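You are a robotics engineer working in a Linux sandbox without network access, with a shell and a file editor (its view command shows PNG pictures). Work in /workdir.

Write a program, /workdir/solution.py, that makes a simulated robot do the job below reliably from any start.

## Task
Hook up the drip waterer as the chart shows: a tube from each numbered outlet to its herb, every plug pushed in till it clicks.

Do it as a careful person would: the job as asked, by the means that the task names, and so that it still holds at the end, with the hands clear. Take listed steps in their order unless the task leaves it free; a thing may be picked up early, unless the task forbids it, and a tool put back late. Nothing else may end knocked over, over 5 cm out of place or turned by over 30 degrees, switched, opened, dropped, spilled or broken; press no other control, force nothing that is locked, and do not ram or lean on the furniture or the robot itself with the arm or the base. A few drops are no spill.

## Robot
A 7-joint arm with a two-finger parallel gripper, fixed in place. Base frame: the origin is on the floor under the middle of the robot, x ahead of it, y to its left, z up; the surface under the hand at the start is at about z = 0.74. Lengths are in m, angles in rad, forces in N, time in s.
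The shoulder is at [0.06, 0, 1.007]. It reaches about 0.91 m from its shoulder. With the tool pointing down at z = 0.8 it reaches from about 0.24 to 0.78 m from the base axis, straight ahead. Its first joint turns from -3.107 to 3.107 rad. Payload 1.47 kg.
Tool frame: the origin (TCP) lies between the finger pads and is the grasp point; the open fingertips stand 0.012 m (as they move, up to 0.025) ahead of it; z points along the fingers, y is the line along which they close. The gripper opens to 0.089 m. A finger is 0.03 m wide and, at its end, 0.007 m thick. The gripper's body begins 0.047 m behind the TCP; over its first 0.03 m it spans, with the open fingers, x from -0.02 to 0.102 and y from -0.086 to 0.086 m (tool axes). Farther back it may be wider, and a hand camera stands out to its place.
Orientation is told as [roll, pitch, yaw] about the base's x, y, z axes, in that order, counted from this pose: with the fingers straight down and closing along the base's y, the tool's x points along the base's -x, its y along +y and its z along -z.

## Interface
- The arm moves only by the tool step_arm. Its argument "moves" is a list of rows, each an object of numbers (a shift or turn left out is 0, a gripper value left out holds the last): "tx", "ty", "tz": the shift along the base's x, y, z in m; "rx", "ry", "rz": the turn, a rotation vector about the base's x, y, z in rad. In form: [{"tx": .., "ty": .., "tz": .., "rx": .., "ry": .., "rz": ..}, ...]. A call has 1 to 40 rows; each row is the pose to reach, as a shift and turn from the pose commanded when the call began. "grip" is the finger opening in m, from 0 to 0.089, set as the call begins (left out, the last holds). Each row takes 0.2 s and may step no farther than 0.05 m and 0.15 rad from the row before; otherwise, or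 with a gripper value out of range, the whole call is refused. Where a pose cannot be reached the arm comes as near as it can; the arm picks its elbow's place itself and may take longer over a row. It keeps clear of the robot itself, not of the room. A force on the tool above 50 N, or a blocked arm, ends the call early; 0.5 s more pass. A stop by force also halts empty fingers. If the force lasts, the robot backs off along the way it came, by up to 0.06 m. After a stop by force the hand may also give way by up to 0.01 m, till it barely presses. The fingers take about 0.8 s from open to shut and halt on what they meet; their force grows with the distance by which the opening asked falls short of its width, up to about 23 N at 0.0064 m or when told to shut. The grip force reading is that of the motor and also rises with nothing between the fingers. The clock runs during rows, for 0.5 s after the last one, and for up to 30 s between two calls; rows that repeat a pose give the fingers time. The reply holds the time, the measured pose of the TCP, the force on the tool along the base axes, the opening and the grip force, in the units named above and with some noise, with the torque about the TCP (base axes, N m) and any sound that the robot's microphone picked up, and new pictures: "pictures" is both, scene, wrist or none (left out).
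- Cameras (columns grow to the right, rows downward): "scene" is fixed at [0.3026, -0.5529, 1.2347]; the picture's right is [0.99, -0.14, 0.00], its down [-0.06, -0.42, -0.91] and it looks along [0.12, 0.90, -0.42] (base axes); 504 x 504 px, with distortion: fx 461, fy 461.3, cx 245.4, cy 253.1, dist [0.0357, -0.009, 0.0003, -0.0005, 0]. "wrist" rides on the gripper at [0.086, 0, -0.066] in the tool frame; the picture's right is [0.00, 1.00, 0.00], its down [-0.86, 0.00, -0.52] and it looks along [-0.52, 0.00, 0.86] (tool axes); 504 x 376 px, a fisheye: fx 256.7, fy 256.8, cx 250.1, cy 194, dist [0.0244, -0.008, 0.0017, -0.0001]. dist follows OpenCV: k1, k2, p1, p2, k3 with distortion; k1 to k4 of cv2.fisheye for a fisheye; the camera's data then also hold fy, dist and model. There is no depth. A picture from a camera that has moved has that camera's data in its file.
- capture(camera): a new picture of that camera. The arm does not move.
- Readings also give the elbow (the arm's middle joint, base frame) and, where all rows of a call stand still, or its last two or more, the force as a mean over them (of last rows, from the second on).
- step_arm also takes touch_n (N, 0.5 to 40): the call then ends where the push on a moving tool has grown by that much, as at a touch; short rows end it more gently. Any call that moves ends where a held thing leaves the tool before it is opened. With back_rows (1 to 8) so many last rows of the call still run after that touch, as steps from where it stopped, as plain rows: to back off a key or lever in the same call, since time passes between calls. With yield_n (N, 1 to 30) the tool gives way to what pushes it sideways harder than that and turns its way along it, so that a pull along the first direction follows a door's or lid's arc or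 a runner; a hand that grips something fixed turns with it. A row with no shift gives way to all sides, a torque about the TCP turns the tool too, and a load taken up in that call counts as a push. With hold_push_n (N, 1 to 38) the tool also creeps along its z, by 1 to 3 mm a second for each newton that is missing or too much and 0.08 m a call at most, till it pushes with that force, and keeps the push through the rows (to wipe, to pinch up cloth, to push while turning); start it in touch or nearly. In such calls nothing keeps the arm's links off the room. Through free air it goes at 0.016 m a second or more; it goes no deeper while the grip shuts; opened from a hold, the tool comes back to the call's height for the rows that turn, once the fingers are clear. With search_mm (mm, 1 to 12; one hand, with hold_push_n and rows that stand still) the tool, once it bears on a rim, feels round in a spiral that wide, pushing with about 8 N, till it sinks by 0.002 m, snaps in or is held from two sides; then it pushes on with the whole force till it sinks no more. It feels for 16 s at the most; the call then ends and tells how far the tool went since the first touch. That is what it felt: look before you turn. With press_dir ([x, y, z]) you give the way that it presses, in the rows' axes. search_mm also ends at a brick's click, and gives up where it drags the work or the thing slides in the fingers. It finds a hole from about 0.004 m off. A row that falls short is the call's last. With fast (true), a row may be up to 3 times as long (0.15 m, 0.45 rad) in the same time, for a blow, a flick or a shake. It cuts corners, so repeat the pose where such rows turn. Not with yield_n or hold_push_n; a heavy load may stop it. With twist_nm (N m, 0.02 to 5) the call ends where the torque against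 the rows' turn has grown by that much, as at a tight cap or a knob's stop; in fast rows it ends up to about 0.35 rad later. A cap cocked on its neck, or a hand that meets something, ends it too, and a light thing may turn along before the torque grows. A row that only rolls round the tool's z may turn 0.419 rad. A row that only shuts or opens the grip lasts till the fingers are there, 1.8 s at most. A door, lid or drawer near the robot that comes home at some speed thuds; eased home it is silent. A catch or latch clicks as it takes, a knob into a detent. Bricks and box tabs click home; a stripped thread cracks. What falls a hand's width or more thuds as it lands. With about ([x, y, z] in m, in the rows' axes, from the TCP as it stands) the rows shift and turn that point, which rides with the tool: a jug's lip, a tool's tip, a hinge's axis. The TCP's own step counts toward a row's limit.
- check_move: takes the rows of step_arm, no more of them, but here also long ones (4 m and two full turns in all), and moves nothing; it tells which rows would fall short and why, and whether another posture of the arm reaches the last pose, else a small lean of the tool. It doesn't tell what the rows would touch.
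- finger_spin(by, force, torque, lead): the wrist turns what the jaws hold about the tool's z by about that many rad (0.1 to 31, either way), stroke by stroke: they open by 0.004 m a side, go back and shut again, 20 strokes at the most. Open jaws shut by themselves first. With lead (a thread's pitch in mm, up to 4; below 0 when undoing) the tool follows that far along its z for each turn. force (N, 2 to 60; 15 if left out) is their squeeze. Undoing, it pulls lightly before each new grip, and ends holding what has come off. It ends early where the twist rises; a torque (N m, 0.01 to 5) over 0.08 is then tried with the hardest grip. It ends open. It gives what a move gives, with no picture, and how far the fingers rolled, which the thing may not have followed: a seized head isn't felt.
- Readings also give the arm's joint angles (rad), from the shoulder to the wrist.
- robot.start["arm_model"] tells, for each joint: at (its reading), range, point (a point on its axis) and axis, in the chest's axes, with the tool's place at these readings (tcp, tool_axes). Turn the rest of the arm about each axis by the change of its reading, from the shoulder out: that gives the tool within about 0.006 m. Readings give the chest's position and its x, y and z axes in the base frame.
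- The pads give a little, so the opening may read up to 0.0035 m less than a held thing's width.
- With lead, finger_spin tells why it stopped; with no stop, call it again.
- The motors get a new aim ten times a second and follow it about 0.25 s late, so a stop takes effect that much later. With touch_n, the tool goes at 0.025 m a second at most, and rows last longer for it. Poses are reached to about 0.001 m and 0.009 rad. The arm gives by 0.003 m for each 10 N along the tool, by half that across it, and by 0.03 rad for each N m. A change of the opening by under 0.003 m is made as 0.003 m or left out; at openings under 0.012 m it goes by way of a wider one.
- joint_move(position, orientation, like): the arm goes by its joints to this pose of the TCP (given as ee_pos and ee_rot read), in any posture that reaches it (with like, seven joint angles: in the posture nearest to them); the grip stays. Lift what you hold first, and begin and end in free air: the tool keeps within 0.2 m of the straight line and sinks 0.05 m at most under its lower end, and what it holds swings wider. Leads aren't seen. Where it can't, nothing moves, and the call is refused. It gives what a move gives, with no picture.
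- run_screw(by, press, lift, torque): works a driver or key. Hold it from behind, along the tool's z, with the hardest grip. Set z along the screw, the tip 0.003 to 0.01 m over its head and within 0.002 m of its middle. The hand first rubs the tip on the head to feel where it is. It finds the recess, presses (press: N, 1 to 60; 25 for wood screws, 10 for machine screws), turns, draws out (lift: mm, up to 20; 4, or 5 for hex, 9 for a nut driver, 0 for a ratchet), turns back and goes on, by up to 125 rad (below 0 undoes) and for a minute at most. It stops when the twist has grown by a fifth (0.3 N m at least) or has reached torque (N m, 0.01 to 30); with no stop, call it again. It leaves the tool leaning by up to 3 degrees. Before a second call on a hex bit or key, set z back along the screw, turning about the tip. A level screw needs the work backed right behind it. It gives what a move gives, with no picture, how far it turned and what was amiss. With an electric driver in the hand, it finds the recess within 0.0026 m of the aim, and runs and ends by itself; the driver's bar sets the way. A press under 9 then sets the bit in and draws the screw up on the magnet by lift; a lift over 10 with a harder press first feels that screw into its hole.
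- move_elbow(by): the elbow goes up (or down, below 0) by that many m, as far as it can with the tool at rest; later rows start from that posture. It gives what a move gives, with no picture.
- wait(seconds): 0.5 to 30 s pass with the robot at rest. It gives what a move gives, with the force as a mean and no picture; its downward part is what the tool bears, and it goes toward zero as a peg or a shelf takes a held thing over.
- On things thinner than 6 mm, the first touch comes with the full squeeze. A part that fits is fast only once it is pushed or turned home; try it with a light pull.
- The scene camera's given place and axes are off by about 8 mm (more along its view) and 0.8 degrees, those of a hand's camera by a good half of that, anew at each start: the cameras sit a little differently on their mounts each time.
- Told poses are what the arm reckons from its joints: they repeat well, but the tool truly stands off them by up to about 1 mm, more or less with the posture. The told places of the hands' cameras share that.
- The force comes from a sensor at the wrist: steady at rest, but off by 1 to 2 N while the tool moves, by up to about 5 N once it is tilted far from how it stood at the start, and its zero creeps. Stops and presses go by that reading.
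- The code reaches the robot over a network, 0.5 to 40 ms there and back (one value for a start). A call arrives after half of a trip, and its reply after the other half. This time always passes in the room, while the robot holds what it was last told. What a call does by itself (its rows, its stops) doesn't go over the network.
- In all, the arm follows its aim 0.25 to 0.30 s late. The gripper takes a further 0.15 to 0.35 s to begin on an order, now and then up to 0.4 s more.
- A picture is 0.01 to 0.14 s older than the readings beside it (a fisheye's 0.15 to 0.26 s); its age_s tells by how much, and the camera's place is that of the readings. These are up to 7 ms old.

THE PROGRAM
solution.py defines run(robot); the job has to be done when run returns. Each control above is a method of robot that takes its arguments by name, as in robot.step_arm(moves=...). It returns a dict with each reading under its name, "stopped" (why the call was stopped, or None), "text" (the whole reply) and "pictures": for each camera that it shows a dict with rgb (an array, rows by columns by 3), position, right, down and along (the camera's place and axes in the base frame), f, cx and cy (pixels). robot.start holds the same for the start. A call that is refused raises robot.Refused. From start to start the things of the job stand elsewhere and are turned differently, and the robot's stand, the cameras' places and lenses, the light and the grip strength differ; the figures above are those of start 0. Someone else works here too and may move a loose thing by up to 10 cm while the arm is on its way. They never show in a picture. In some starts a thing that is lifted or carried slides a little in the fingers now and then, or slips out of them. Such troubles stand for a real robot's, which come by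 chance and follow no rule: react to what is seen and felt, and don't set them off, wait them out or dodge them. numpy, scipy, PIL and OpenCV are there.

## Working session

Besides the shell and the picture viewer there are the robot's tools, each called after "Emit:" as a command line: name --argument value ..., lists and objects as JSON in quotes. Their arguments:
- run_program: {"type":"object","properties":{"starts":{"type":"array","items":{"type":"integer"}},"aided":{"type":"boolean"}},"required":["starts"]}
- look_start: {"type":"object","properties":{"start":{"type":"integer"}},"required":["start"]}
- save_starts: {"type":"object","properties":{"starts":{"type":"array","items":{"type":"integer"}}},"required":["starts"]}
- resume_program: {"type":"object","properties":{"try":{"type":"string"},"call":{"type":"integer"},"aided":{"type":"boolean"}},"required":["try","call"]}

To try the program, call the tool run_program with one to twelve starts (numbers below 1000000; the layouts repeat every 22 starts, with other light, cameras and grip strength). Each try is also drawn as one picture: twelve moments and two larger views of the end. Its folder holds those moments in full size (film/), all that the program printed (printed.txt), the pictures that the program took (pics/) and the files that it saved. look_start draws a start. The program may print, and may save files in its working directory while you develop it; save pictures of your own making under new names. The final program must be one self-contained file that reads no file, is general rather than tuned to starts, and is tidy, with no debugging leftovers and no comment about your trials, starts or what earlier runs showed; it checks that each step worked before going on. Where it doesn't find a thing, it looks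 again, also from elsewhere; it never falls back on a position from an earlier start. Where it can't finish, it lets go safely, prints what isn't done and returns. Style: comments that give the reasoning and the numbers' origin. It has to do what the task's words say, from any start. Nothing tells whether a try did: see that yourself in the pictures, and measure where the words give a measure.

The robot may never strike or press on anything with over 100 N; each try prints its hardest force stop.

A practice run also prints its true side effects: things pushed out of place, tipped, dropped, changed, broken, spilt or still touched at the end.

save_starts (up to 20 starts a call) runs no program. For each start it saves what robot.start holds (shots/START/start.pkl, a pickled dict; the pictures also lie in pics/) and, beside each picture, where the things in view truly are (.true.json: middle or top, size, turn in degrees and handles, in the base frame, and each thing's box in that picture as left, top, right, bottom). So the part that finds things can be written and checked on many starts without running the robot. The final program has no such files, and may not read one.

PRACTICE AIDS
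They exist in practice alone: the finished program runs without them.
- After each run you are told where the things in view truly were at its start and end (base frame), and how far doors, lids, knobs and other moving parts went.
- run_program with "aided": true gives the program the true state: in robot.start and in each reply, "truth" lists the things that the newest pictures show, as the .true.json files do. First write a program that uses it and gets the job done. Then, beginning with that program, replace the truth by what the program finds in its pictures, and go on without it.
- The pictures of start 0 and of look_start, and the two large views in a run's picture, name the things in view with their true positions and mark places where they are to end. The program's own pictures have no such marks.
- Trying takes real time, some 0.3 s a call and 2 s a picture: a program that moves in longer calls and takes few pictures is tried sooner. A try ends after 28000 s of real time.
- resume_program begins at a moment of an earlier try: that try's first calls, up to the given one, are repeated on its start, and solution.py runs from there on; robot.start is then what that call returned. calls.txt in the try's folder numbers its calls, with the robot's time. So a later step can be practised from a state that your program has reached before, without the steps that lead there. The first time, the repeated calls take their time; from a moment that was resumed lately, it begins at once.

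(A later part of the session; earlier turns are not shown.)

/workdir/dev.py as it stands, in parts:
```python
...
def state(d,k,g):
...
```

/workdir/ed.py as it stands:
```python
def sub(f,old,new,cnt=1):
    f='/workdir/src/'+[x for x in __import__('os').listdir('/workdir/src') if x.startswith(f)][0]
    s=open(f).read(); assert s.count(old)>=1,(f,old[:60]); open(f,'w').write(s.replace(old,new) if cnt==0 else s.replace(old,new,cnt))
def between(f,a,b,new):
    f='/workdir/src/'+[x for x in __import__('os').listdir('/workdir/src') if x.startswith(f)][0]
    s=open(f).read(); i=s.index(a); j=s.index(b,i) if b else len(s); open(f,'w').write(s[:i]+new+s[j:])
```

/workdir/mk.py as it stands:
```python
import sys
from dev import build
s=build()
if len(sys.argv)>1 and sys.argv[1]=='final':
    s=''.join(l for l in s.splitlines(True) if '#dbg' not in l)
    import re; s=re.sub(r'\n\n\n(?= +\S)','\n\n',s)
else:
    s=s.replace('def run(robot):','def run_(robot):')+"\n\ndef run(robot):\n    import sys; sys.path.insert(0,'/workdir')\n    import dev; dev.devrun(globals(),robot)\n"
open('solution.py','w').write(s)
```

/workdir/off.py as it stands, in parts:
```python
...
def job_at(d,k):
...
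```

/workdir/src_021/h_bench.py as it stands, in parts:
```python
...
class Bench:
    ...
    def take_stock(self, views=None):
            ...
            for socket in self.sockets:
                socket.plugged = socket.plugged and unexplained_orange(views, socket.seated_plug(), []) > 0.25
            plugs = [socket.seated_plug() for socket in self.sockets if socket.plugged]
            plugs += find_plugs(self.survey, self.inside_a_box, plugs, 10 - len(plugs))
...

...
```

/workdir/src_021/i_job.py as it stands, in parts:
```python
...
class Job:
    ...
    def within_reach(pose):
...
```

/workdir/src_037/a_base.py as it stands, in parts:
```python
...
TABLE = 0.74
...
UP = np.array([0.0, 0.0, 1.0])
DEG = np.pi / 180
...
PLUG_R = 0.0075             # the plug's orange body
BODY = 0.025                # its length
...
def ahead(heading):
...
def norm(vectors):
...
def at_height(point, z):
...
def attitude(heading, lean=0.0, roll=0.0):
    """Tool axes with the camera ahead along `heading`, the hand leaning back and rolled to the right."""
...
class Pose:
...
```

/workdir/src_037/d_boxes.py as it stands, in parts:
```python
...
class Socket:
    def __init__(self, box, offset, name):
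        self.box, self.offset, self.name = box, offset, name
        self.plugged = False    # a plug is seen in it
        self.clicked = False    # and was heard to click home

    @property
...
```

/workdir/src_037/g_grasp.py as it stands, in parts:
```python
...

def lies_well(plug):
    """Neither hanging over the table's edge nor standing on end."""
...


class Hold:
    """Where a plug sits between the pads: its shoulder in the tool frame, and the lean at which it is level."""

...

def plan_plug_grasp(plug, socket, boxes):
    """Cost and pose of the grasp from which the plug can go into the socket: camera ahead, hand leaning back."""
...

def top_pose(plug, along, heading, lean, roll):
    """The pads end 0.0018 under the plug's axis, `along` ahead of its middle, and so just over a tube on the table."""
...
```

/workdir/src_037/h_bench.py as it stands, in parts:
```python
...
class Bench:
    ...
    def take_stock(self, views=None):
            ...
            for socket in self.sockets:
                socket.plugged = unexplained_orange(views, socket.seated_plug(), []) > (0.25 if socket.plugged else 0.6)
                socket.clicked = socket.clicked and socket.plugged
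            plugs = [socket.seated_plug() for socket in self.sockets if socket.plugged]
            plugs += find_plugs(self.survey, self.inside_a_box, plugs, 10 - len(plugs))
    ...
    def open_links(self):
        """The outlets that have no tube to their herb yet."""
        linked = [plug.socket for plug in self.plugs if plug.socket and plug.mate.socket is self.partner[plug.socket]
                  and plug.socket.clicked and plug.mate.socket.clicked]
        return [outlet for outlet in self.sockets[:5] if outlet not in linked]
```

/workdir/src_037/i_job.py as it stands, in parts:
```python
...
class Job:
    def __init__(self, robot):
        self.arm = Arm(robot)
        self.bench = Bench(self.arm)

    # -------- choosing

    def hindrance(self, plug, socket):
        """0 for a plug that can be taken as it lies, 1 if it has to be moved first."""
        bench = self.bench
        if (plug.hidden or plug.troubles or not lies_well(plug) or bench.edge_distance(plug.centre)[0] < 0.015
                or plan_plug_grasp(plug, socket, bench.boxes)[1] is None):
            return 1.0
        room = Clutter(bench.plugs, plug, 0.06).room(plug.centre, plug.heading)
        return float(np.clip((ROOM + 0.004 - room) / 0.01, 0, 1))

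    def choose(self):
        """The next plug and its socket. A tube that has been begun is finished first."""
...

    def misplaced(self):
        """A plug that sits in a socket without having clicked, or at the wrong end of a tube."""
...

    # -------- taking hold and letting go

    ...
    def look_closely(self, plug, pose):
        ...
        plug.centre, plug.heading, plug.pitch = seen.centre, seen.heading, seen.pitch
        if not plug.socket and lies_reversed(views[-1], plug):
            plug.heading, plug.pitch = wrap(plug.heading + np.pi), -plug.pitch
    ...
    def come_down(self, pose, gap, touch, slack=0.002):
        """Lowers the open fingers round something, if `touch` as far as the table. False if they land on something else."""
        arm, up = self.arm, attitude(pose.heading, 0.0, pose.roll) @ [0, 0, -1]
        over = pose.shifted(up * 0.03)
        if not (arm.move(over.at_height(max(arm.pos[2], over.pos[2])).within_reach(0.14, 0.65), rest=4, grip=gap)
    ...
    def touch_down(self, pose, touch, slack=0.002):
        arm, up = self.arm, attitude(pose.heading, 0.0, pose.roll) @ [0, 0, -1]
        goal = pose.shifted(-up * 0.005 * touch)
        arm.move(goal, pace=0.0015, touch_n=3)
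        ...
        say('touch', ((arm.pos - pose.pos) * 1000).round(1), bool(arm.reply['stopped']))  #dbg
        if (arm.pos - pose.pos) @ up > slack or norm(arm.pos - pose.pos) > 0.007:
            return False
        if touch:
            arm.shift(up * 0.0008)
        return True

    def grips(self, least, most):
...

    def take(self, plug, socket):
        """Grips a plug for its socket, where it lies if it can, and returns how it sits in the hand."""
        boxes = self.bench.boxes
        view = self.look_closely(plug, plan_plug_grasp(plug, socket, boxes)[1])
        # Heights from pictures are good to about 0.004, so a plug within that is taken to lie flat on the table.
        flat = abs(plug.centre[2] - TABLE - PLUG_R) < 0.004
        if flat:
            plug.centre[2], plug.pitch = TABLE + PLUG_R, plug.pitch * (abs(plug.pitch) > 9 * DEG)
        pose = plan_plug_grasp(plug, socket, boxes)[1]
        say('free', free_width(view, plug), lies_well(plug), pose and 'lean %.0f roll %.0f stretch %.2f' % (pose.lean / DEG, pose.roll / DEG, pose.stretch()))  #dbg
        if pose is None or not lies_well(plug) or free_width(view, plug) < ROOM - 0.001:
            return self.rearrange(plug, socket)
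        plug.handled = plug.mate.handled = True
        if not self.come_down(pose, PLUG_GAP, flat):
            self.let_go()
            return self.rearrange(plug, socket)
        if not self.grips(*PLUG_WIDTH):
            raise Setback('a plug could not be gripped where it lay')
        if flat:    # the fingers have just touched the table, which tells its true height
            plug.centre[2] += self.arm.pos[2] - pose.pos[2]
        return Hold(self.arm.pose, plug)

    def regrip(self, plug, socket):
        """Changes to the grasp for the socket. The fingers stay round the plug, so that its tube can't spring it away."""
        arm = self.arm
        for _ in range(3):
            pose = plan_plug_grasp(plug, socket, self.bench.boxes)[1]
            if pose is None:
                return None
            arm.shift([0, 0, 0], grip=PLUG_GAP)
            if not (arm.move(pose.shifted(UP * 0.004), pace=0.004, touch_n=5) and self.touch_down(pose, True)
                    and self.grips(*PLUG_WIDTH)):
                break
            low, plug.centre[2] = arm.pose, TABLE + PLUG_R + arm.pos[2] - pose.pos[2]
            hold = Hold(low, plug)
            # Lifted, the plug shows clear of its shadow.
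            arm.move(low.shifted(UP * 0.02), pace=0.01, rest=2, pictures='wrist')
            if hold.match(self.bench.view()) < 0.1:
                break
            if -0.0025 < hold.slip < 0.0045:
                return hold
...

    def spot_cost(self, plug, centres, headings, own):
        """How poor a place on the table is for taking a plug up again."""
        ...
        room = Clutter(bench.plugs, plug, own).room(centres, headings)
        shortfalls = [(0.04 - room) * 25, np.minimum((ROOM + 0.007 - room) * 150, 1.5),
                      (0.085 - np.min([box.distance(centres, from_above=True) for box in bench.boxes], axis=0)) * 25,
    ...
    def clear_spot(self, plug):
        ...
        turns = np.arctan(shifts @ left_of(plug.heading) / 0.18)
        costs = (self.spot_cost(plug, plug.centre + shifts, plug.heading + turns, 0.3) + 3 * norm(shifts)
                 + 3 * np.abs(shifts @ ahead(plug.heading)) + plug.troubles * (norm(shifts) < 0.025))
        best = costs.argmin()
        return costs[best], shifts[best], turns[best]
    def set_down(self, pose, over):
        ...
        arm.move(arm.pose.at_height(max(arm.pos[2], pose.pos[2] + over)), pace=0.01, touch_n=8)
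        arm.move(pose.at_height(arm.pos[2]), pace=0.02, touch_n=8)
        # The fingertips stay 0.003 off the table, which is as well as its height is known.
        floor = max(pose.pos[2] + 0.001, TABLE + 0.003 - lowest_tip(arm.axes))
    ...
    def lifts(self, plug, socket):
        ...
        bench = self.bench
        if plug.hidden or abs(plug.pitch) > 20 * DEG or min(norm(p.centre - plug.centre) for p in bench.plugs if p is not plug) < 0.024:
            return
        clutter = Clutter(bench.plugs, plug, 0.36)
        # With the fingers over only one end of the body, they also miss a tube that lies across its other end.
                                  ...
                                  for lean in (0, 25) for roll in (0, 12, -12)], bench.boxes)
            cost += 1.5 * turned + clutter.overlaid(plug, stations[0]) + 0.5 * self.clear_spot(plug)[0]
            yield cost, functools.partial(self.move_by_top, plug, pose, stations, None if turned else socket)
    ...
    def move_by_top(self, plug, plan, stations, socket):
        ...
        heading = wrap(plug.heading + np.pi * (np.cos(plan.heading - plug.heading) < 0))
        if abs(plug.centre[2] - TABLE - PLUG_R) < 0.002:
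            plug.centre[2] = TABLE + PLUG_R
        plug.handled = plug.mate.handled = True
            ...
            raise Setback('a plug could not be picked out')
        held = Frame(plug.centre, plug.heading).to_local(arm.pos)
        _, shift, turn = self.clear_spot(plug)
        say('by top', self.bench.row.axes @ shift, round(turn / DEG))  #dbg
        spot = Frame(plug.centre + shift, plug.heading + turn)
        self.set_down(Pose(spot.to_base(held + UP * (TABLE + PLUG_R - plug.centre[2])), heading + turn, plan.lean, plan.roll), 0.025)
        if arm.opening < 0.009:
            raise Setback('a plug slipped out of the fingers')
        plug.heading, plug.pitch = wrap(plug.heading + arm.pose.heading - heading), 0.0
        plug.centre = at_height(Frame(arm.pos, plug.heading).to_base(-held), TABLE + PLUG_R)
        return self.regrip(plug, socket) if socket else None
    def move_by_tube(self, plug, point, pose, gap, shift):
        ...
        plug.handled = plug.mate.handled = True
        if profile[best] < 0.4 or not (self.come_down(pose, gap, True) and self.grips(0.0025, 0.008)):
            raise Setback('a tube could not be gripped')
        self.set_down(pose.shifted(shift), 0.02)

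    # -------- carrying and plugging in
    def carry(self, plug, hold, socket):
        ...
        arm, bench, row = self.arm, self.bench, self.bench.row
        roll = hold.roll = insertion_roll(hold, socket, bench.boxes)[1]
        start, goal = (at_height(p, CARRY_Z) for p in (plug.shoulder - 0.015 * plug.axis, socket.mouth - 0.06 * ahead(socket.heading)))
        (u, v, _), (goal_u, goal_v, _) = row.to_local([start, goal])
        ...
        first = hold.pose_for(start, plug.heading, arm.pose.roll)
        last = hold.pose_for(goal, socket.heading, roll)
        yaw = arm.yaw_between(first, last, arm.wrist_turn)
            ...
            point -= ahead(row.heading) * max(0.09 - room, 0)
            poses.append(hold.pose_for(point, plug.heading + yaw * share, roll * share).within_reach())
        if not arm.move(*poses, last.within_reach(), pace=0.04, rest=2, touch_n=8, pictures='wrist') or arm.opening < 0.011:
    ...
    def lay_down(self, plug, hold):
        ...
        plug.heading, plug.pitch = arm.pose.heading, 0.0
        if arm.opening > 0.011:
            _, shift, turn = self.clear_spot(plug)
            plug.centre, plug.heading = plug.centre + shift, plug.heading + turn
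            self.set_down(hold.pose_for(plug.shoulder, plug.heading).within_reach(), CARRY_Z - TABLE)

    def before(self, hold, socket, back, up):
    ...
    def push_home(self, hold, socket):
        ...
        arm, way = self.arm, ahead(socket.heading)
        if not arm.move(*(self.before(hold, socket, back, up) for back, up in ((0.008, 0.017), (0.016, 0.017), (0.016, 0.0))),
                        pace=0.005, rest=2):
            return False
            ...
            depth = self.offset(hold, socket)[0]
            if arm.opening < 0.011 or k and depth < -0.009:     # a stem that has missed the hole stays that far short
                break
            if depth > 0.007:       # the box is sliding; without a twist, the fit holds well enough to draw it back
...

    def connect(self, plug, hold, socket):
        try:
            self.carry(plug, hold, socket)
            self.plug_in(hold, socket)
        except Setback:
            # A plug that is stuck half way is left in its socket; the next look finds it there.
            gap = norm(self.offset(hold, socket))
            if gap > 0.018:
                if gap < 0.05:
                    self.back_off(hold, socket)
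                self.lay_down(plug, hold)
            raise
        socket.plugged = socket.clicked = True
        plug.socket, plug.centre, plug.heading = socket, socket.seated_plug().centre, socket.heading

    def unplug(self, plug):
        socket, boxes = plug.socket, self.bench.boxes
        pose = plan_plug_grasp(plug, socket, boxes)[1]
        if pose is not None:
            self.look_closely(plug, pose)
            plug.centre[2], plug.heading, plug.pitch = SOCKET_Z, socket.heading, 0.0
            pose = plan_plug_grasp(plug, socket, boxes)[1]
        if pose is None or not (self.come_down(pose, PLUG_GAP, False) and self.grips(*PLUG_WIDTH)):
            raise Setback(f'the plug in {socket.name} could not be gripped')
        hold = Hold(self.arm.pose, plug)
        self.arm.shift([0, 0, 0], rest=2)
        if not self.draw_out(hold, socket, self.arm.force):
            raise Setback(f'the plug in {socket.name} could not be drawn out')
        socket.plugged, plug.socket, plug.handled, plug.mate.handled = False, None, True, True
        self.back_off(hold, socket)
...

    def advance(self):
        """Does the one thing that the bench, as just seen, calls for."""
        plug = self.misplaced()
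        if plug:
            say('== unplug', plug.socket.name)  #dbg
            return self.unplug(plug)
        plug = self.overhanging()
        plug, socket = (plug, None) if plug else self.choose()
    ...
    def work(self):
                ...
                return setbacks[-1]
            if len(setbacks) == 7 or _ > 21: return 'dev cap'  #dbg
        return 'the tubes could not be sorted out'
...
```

```bash
cd /workdir && cat > p2.py <<'EOF'
from ed import *
between('g',"def lies_well(plug)","class Hold:",'''def lies_flat(plug):
    """Pictures tell a plug's height to about 0.004 and its pitch to about 9 degrees."""
    return abs(plug.centre[2] - TABLE - PLUG_R) < 0.004 and abs(plug.pitch) < 10 * DEG


def grasp_pose(plug, lean):
    """The grasp for a socket: camera ahead, the hand leaning back by `lean` against the plug. None if the table is in the way.

    The pads' rear corner reaches below the plug's axis as far as the table lets it. In a grip 0.002 shallower
    than that, the plug rolls out under the push.
    """
    axis, down = np.array([np.cos(lean), 0, np.sin(lean)]), np.array([-np.sin(lean), 0, np.cos(lean)])
    # The plug may slide back by 0.003 under the push, and the pads must not reach the cube before it is home.
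    # The more they lean, the higher their front corner passes.
    shoulder = axis * (axis @ [PAD, 0, TIP] + 0.007 - 0.006 * lean) + down * (down @ [-PAD, 0, TIP] - 0.009)
    pose = Pose(plug.shoulder, plug.heading, lean + plug.pitch)
    pose = pose.shifted(-pose.axes @ shoulder)
    sunk = TABLE - pose.pos[2] - lowest_tip(pose.axes)
    return pose.shifted(-pose.axes @ down * max(sunk, 0)) if sunk < 0.003 else None


''')
between('g',"def plan_plug_grasp(","def top_pose(",'''def suitable_leans(socket, boxes):
    """The leans with which the hand fits in front of a socket, and their costs. The less lean, the more of a plug the pads hold."""
    options = []
    for lean in np.array([10, 14, 20, 26, 32, 39]) * DEG:
        if 6 * lean < min(options, default=(np.inf,))[0] + 0.5:
            plug = socket.seated_plug()
            options.append((6 * lean + insertion_roll(Hold(grasp_pose(plug, lean), plug), socket, boxes)[0], lean))
    return [(cost, lean) for cost, lean in options if cost < min(options)[0] + 0.5]


def plan_plug_grasp(plug, socket, boxes):
    """The pose in which to grip a plug, as it lies, for a socket; None if there is none."""
    if lies_flat(plug):
        plug = Plug(at_height(plug.centre, TABLE + PLUG_R), plug.heading)
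    poses = [(cost, grasp_pose(plug, lean)) for cost, lean in suitable_leans(socket, boxes)]
    options = [(cost + awkwardness(pose, boxes), pose) for cost, pose in poses if pose and abs(plug.pitch) < 40 * DEG]
    return min((option for option in options if option[0] < np.inf), key=lambda option: option[0], default=(0, None))[1]


''')
# ---- bench: only clicked plugs count as seated
sub('h',"""                socket.plugged = unexplained_orange(views, socket.seated_plug(), []) > (0.25 if socket.plugged else 0.6)
                socket.clicked = socket.clicked and socket.plugged
""","""                socket.plugged = socket.plugged and unexplained_orange(views, socket.seated_plug(), []) > 0.25
""")
sub('h',"""if plug.socket and plug.mate.socket is self.partner[plug.socket]
                  and plug.socket.clicked and plug.mate.socket.clicked]""","""if plug.socket and plug.mate.socket is self.partner[plug.socket]]""")
sub('d',"""        self.plugged = False    # a plug is seen in it
        self.clicked = False    # and was heard to click home
""","""        self.plugged = False    # a plug has clicked home in it, and is still seen there
""")
# ---- job
sub('i',"""        self.bench = Bench(self.arm)
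""","""        self.bench = Bench(self.arm)
        self.aim = None     # the socket that the hand last went to
""")
between('i',"        if (plug.hidden or plug.troubles or not lies_well","    def choose(",'''        if plug.hidden or plug.troubles or plan_plug_grasp(plug, socket, bench.boxes) is None:
            return 1.0
        if in_the_air(plug):
            return 0.5
        room = Clutter(bench.plugs, plug, 0.06).room(plug.centre, plug.heading)
        return float(np.clip((ROOM + 0.004 - room) / 0.01, 0, 1))

''')
sub('g',"def grasp_pose(plug, lean):",'''def in_the_air(plug):
    """Held up by its tube or by a socket, clear of what lies on the table."""
    return plug.centre[2] > TABLE + 0.025


def grasp_pose(plug, lean):''')
sub('i',"""        bench = self.bench
        for plug in bench.plugs:
            if plug.mate.socket and""","""        bench = self.bench
        for plug in bench.plugs:
            if self.aim and not self.aim.plugged and not plug.socket and norm(plug.shoulder - self.aim.mouth) < 0.02:
                return plug, self.aim       # it hangs in the socket by its stem
        for plug in bench.plugs:
            if plug.mate.socket and""")
between('i',"    def misplaced(self):","    # -------- taking hold","")
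sub('i',"if not plug.socket and lies_reversed(views[-1], plug):","if not in_the_air(plug) and lies_reversed(views[-1], plug):")
sub('i',"""        if (arm.pos - pose.pos) @ up > slack or norm(arm.pos - pose.pos) > 0.007:
            return False
        if touch:
            arm.shift(up * 0.0008)
        return True
""","""        return (arm.pos - pose.pos) @ up < slack and norm(arm.pos - pose.pos) < 0.008
""")
sub('i',"goal = pose.shifted(-up * 0.005 * touch)","goal = pose.shifted(-up * 0.004 * touch)")
sub('i',"""        arm, up = self.arm, attitude(pose.heading, 0.0, pose.roll) @ [0, 0, -1]
        goal =""","""        arm, up = self.arm, attitude(pose.heading, 0.0, pose.roll) @ [0, 0, -1]
        goal =""")
between('i',"    def take(self","    def spot_cost",'''    def take(self, plug, socket):
        """Grips a plug for its socket, where it lies if it can, and returns how it sits in the hand."""
        boxes = self.bench.boxes
        view = self.look_closely(plug, plan_plug_grasp(plug, socket, boxes))
        pose, flat = plan_plug_grasp(plug, socket, boxes), lies_flat(plug)
        say('free', free_width(view, plug), flat, pose and 'lean %.0f stretch %.2f' % (pose.lean / DEG, pose.stretch()))  #dbg
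        if pose is None or not in_the_air(plug) and free_width(view, plug) < ROOM - 0.001:
            return self.rearrange(plug, socket)
        plug.handled = plug.mate.handled = True
        if not self.come_down(pose, PLUG_GAP, flat, 0.002 if flat else 0.003):
            self.let_go()
            return self.rearrange(plug, socket)
        if not self.grips(*PLUG_WIDTH):
            raise Setback('a plug could not be gripped where it lay')
        if flat:    # the fingers have just touched the table, which tells its true height
            plug.centre[2], plug.pitch = TABLE + PLUG_R + self.arm.pos[2] - pose.pos[2], 0.0
        return Hold(self.arm.pose, plug)

    def regrip(self, plug, socket):
        """Changes to the grasp for the socket. The fingers stay round the plug, so that its tube can't spring it away."""
        arm = self.arm
        for _ in range(3):
            pose = plan_plug_grasp(plug, socket, self.bench.boxes)
            if pose is None:
                return None
            arm.shift([0, 0, 0], grip=PLUG_GAP - 0.002)
            if not (arm.move(pose.shifted(UP * 0.004), pace=0.012, touch_n=5) and self.touch_down(pose, True)
                    and self.grips(*PLUG_WIDTH)):
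                break
            low, plug.centre[2] = arm.pose, TABLE + PLUG_R + arm.pos[2] - pose.pos[2]
            hold = Hold(low, plug)
            # Lifted, the plug shows clear of its shadow.
            arm.move(low.shifted(UP * 0.02), pace=0.01, rest=2, pictures='wrist')
            if hold.match(self.bench.view()) < 0.1:
                break
            if -0.0025 < hold.slip < 0.0045:
                return hold
            plug.centre = at_height(plug.centre + hold.slip * ahead(plug.heading), TABLE + PLUG_R)
            arm.move(low.shifted(UP * 0.002), pace=0.004, touch_n=4)
        raise Setback('a plug could not be gripped anew')

''')
sub('i',"shortfalls = [(0.04 - room) * 25,","shortfalls = [(0.04 - room) * 15,")
sub('i',"""        costs = (self.spot_cost(plug, plug.centre + shifts, plug.heading + turns, 0.3) + 3 * norm(shifts)
                 + 3 * np.abs(shifts @ ahead(plug.heading)) + plug.troubles * (norm(shifts) < 0.025))
""","""        costs = (self.spot_cost(plug, plug.centre + shifts, plug.heading + turns, 0.3) + 4 * norm(shifts)
                 + 3 * np.abs(shifts @ ahead(plug.heading)) + 0.5 * plug.troubles * (norm(shifts) < 0.025))
        # On its way the hand would push against the tubes that arch down from the sockets.
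        arches = [point for other in self.bench.plugs if other.socket for point in other.tube[:Tracer.STEPS // 3]
                  if point[2] > TABLE + 0.015]
        if arches:
            ways = (plug.centre + np.linspace(0.3, 1, 8)[:, None, None] * shifts)[..., :2]
            costs += 50 * np.maximum(0.022 - cKDTree(np.array(arches)[:, :2]).query(ways)[0].min(0), 0)
""")
sub('i',"""        arm.move(pose.at_height(arm.pos[2]), pace=0.02, touch_n=8)
""","""        lifted = arm.pose
        if not arm.move(pose.at_height(arm.pos[2]), pace=0.02, touch_n=5):      # a tube has caught: ease off
            arm.move(arm.pose.shifted((lifted.pos - arm.pos) * min(0.015 / (norm(lifted.pos - arm.pos) + 1e-6), 1)), pace=0.01)
""")
sub('i',"""        held = Frame(plug.centre, plug.heading).to_local(arm.pos)
        _, shift, turn = self.clear_spot(plug)
        say('by top', self.bench.row.axes @ shift, round(turn / DEG))  #dbg
        spot = Frame(plug.centre + shift, plug.heading + turn)
        self.set_down(Pose(spot.to_base(held + UP * (TABLE + PLUG_R - plug.centre[2])), heading + turn, plan.lean, plan.roll), 0.025)
""","""        held = (plug.centre - arm.pos) @ arm.axes
        _, shift, turn = self.clear_spot(plug)
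        say('by top', self.bench.row.axes @ shift, round(turn / DEG))  #dbg
        spot = Pose(at_height(plug.centre + shift, TABLE + PLUG_R), heading + turn, plan.lean)
        self.set_down(spot.shifted(-spot.axes @ held), 0.025)
""")
sub('i',"plug.centre = at_height(Frame(arm.pos, plug.heading).to_base(-held), TABLE + PLUG_R)","plug.centre = at_height(arm.pos + arm.axes @ held, TABLE + PLUG_R)")
sub('i',"""        if plug.hidden or abs(plug.pitch) > 20 * DEG or min(norm(p.centre - plug.centre) for p in bench.plugs if p is not plug) < 0.024:
            return
""","""        if plug.hidden or abs(plug.pitch) > 35 * DEG:
            return
        hemmed_in = min(norm(p.centre - plug.centre) for p in bench.plugs if p is not plug) < 0.024
""")
sub('i',"cost += 1.5 * turned + clutter","cost += 1.5 * turned + 3 * hemmed_in + clutter")
sub('i',"""        if profile[best] < 0.4 or not (self.come_down(pose, gap, True) and self.grips(0.0025, 0.008)):
            raise Setback('a tube could not be gripped')
        self.set_down(pose.shifted(shift), 0.02)
""","""        # If a finger lands on a neighbouring tube, that one is taken along.
        for width in (gap, gap + 0.012, gap + 0.024) if profile[best] > 0.4 else ():
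            if self.come_down(pose, width, True):
                if self.grips(0.0025, 0.008 if width == gap else 0.013):
                    return self.set_down(pose.shifted(shift), 0.02)
                break
            self.arm.shift(UP * 0.02)
        raise Setback('a tube could not be gripped')
""")
sub('i',"        roll = hold.roll = insertion_roll(hold, socket, bench.boxes)[1]\n        start,","        start,")
sub('i',"last = hold.pose_for(goal, socket.heading, roll)","last = hold.pose_for(goal, socket.heading, hold.roll)")
sub('i',"plug.heading + yaw * share, roll * share)","plug.heading + yaw * share, hold.roll * share)")
sub('i',"""        if not arm.move(*(self.before(hold, socket, back, up) for back, up in ((0.008, 0.017), (0.016, 0.017), (0.016, 0.0))),
""","""        # The aim is a little high: a stem that is pressed down turns the plug deeper into the pads, not out of them.
        if not arm.move(*(self.before(hold, socket, back, up) for back, up in ((0.008, 0.017), (0.016, 0.017), (0.016, 0.0006))),
""")
sub('i',"""            if arm.opening < 0.011 or k and depth < -0.009:     # a stem that has missed the hole stays that far short
""","""            if arm.opening < 0.011:
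                raise Setback('a plug slipped out of the fingers')
            if k and depth < -0.009:     # a stem that has missed the hole stays that far short
""")
between('i',"    def connect(self","    def advance(self",'''    def connect(self, plug, hold, socket):
        arm, self.aim = self.arm, socket
        hold.roll = insertion_roll(hold, socket, self.bench.boxes)[1]
        try:
            if norm(self.offset(hold, socket)) > 0.02:
                self.carry(plug, hold, socket)
                self.plug_in(hold, socket)
            else:
                # A plug that was left in the socket begins anew, unless it holds against a pull: then it is home.
                arm.shift([0, 0, 0], rest=2)
                if self.draw_out(hold, socket, arm.force):
                    self.back_off(hold, socket)
                    self.plug_in(hold, socket)
                elif arm.opening < 0.011:
                    raise Setback('a plug slipped out of the fingers')
        except Setback:
            # A plug that is stuck half way is left in its socket; the next look finds it there.
            gap = norm(self.offset(hold, socket))
            if gap > 0.018 and arm.opening > 0.011:
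                if gap < 0.05:
                    self.back_off(hold, socket)
                self.lay_down(plug, hold)
            else:
                plug.centre = arm.pos + arm.axes @ (hold.shoulder - hold.axis * BODY / 2)
            raise
        socket.plugged = True
        plug.socket, plug.centre, plug.heading = socket, socket.seated_plug().centre, socket.heading

''')
sub('i',"""        plug = self.misplaced()
        if plug:
            say('== unplug', plug.socket.name)  #dbg
            return self.unplug(plug)
""","")
sub('i',"""        if arm.opening > 0.011:
            _, shift, turn = self.clear_spot(plug)
            plug.centre, plug.heading = plug.centre + shift, plug.heading + turn
            self.set_down(hold.pose_for(plug.shoulder, plug.heading).within_reach(), CARRY_Z - TABLE)
""","""        _, shift, turn = self.clear_spot(plug)
        plug.centre, plug.heading = plug.centre + shift, plug.heading + turn
        self.set_down(hold.pose_for(plug.shoulder, plug.heading).within_reach(), CARRY_Z - TABLE)
""")
EOF
python p2.py && grep -n "lies_well\|clicked\|misplaced\|plan_plug_grasp" src/*.py; sed -n '/def draw_out/,/def plug_in/p' src/i_job.py
```

```text
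src/d_boxes.py:8:        self.plugged = False    # a plug has clicked home in it, and is still seen there
src/g_grasp.py:165:def plan_plug_grasp(plug, socket, boxes):
src/i_job.py:22:        if plug.hidden or plug.troubles or plan_plug_grasp(plug, socket, bench.boxes) is None:
src/i_job.py:129:        view = self.look_closely(plug, plan_plug_grasp(plug, socket, boxes))
src/i_job.py:130:        pose, flat = plan_plug_grasp(plug, socket, boxes), lies_flat(plug)
src/i_job.py:148:            pose = plan_plug_grasp(plug, socket, self.bench.boxes)
    def draw_out(self, hold, socket, tare):
        """Twists the plug out of the socket and backs off; False if it stays in."""
        arm, way = self.arm, ahead(socket.heading)
        for _ in range(14):
            if not arm.move(arm.pose.shifted(-way * 0.004), pace=0.001, rest=2, touch_n=6 - min((arm.force - tare) @ way, 0)) \
                    or (arm.force - tare) @ way > 3:
                self.twist_with(hold, socket, -9, tare)
            if self.offset(hold, socket)[0] < -0.018:
                return (arm.force - tare) @ way < 4
        return False

    def plug_in(self, hold, socket):
```

```bash
cd /workdir && cat > p3.py <<'EOF'
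from ed import *
sub('i',"""        self.aim = None     # the socket that the hand last went to
""","")
sub('i',"""        for plug in bench.plugs:
            if self.aim and not self.aim.plugged and not plug.socket and norm(plug.shoulder - self.aim.mouth) < 0.02:
                return plug, self.aim       # it hangs in the socket by its stem
""","""        for plug, socket in itertools.product(bench.plugs, bench.sockets):
            if not (plug.socket or plug.hidden or socket.plugged) and norm(plug.shoulder - socket.mouth) < 0.017:
                return plug, socket     # it hangs there by its stem
""")
sub('i',"arm, self.aim = self.arm, socket\n","arm = self.arm\n")
sub('g',"return abs(plug.centre[2] - TABLE - PLUG_R) < 0.004 and abs","return TABLE - 0.001 < plug.centre[2] < TABLE + PLUG_R + 0.004 and abs")
sub('i',"        if abs(plug.centre[2] - TABLE - PLUG_R) < 0.002:\n","        if TABLE - 0.001 < plug.centre[2] < TABLE + PLUG_R + 0.002:\n")
sub('i',"plug.centre[2], plug.pitch = TABLE + PLUG_R + self.arm.pos[2] - pose.pos[2], 0.0","plug.centre[2], plug.pitch = TABLE + PLUG_R + max(self.arm.pos[2] - pose.pos[2], -0.002), 0.0")
EOF
python p3.py; cat > t20.py <<'EOF'
from off import *
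import time
for s in (44,45,46,47,58,60,62,63,64):
    S=state(f'runs/037_start{s}',1,globals()); B=S['boxes']; t=time.time(); out=[]
    for so in [x for b in B for x in b.sockets]:
        o=suitable_leans(so,B); p=so.seated_plug()
        out.append(','.join('%.0f/%.0f'%(l/DEG,insertion_roll(Hold(grasp_pose(p,l),p),so,B)[1]/DEG) for c,l in o))
    print(s,' '.join(out),'t%.2f'%(time.time()-t))
for d,k in (('037_start58',6),('037_start58',9),('037_start45',11),('037_start45',12),('037_start45',6),('037_start44',6),('037_start46',6),('037_start46',5),('037_start60',5)):
    j=job_at(d,k); p,s=j.choose(); b=j.bench; p.troubles=0; pose=plan_plug_grasp(p,s,b.boxes); c,sh,t=j.clear_spot(p)
    print(d,k,s.name,b.row.to_local(p.centre),round(p.pitch/DEG),'mouth %.3f'%norm(p.shoulder-s.mouth),j.hindrance(p,s),pose and round(pose.lean/DEG),round(c,2),b.row.axes@sh)
EOF
python t20.py
```

```text
44 10/0,14/0 10/0,14/0 10/0,14/0 10/0,14/0 10/0,14/0 10/0,14/0 10/0,14/0 10/0,14/0 10/36,14/36 10/12,14/0 t0.08
45 10/0,14/0 10/0,14/0 10/0,14/0 10/0,14/0 10/0,14/0 10/0,14/0 10/0,14/0 10/0,14/0 10/24,14/12 10/0,14/0 t0.07
46 10/0,14/0 10/0,14/0 10/0,14/0 10/0,14/0 10/0,14/0 10/0,14/0 10/0,14/0 10/0,14/0 10/36,14/24 10/0,14/0 t0.09
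47 10/0,14/0 10/0,14/0 10/0,14/0 10/0,14/0 10/0,14/0 10/0,14/0 10/0,14/0 10/0,14/0 10/24,14/24 10/0,14/0 t0.08
58 10/0,14/0 10/0,14/0 10/0,14/0 10/0,14/0 10/0,14/0 10/0,14/0 10/0,14/0 10/0,14/0 10/24,14/24 10/0,14/0 t0.09
60 10/0,14/0 10/0,14/0 10/0,14/0 10/0,14/0 10/0,14/0 10/0,14/0 10/0,14/0 10/0,14/0 10/36,14/24 10/0,14/0 t0.09
62 10/0,14/0 10/0,14/0 10/0,14/0 10/0,14/0 10/0,14/0 10/0,14/0 10/0,14/0 10/0,14/0 10/36,14/36 10/12,14/0 t0.08
63 10/0,14/0 10/0,14/0 10/0,14/0 10/0,14/0 10/0,14/0 10/0,14/0 10/0,14/0 10/0,14/0 10/24,14/0 10/0,14/0 t0.06
64 10/0,14/0 10/0,14/0 10/0,14/0 10/0,14/0 10/0,14/0 10/0,14/0 10/0,14/0 10/0,14/0 20/36,26/36 14/24 t0.09
037_start58 6 outlet 4 [-0.03  -0.016  0.778] -26 mouth 0.042 1.0 None 0.59 [-0.029 -0.137  0.   ]
037_start58 9 outlet 4 [-0.041 -0.019  0.792] -11 mouth 0.038 1.0 None 0.48 [-0.036 -0.115  0.   ]
037_start45 11 outlet 1 [-0.074  0.073  0.751] -19 mouth 0.086 1.0 None 0.59 [-0.018  0.026  0.   ]
037_start45 12 outlet 1 [-0.15   0.088  0.75 ] -18 mouth 0.156 1.0 -8 0.35 [-0.014  0.018  0.   ]
037_start45 6 the herb of outlet 2 [-0.033 -0.298  0.793] 8 mouth 0.013 0.5 18 0.49 [-0.044  0.055  0.   ]
037_start44 6 the herb of outlet 2 [-0.039 -0.308  0.791] 17 mouth 0.013 0.5 27 0.47 [-0.053  0.049  0.   ]
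037_start46 6 the herb of outlet 2 [-0.021 -0.295  0.789] 21 mouth 0.014 0.5 31 0.49 [-0.048  0.052  0.   ]
037_start46 5 the herb of outlet 2 [-0.03  -0.346  0.748] -6 mouth 0.090 1.0 None 0.56 [-0.052  0.058  0.   ]
037_start60 5 the herb of outlet 2 [-0.061 -0.362  0.748] -2 mouth 0.125 1.0 14 0.62 [0.025 0.026 0.   ]
```

```bash
cd /workdir && python - <<'EOF'
from ed import *
sub('g',"""        if 6 * lean < min(options, default=(np.inf,))[0] + 0.5:
            plug = socket.seated_plug()
            options.append((6 * lean + insertion_roll""","""        weakness = 6 * max(lean - 13 * DEG, 0)
        if weakness < min(options, default=(np.inf,))[0] + 0.5:
            plug = socket.seated_plug()
            options.append((weakness + insertion_roll""")
sub('i',"if plug.hidden or plug.troubles or plan_plug_grasp","if plug.hidden or plug.troubles > 2 * in_the_air(plug) or plan_plug_grasp")
sub('i',"if len(setbacks) == 7 or _ > 21: return","if len(setbacks) == 8 or _ > 23: return")
EOF
python t20.py | head -9 | cut -c1-130; python mk.py; (timeout 9000 bash -c 'while true; do free -m | awk "/Mem/{print \$3}"; sleep 60; done' > /tmp/mem.log 2>&1 &)
```

```text
44 10/0,14/0 10/0,14/0 10/0,14/0 10/0,14/0 10/0,14/0 10/0,14/0 10/0,14/0 10/0,14/0 10/36,14/36 10/12,14/0 t0.09
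45 10/0,14/0 10/0,14/0 10/0,14/0 10/0,14/0 10/0,14/0 10/0,14/0 10/0,14/0 10/0,14/0 10/24,14/12 10/0,14/0 t0.09
46 10/0,14/0 10/0,14/0 10/0,14/0 10/0,14/0 10/0,14/0 10/0,14/0 10/0,14/0 10/0,14/0 10/36,14/24 10/0,14/0 t0.09
47 10/0,14/0 10/0,14/0 10/0,14/0 10/0,14/0 10/0,14/0 10/0,14/0 10/0,14/0 10/0,14/0 10/24,14/24 10/0,14/0 t0.09
58 10/0,14/0 10/0,14/0 10/0,14/0 10/0,14/0 10/0,14/0 10/0,14/0 10/0,14/0 10/0,14/0 10/24,14/24 10/0,14/0 t0.10
60 10/0,14/0 10/0,14/0 10/0,14/0 10/0,14/0 10/0,14/0 10/0,14/0 10/0,14/0 10/0,14/0 10/36,14/24 10/0,14/0 t0.09
62 10/0,14/0 10/0,14/0 10/0,14/0 10/0,14/0 10/0,14/0 10/0,14/0 10/0,14/0 10/0,14/0 10/36,14/36 10/12,14/0,20/0 t0.09
63 10/0,14/0 10/0,14/0 10/0,14/0 10/0,14/0 10/0,14/0 10/0,14/0 10/0,14/0 10/0,14/0 10/24,14/0,20/0 10/0,14/0 t0.08
64 10/0,14/0 10/0,14/0 10/0,14/0 10/0,14/0 10/0,14/0 10/0,14/0 10/0,14/0 10/0,14/0 20/36,26/36 14/24 t0.09
```

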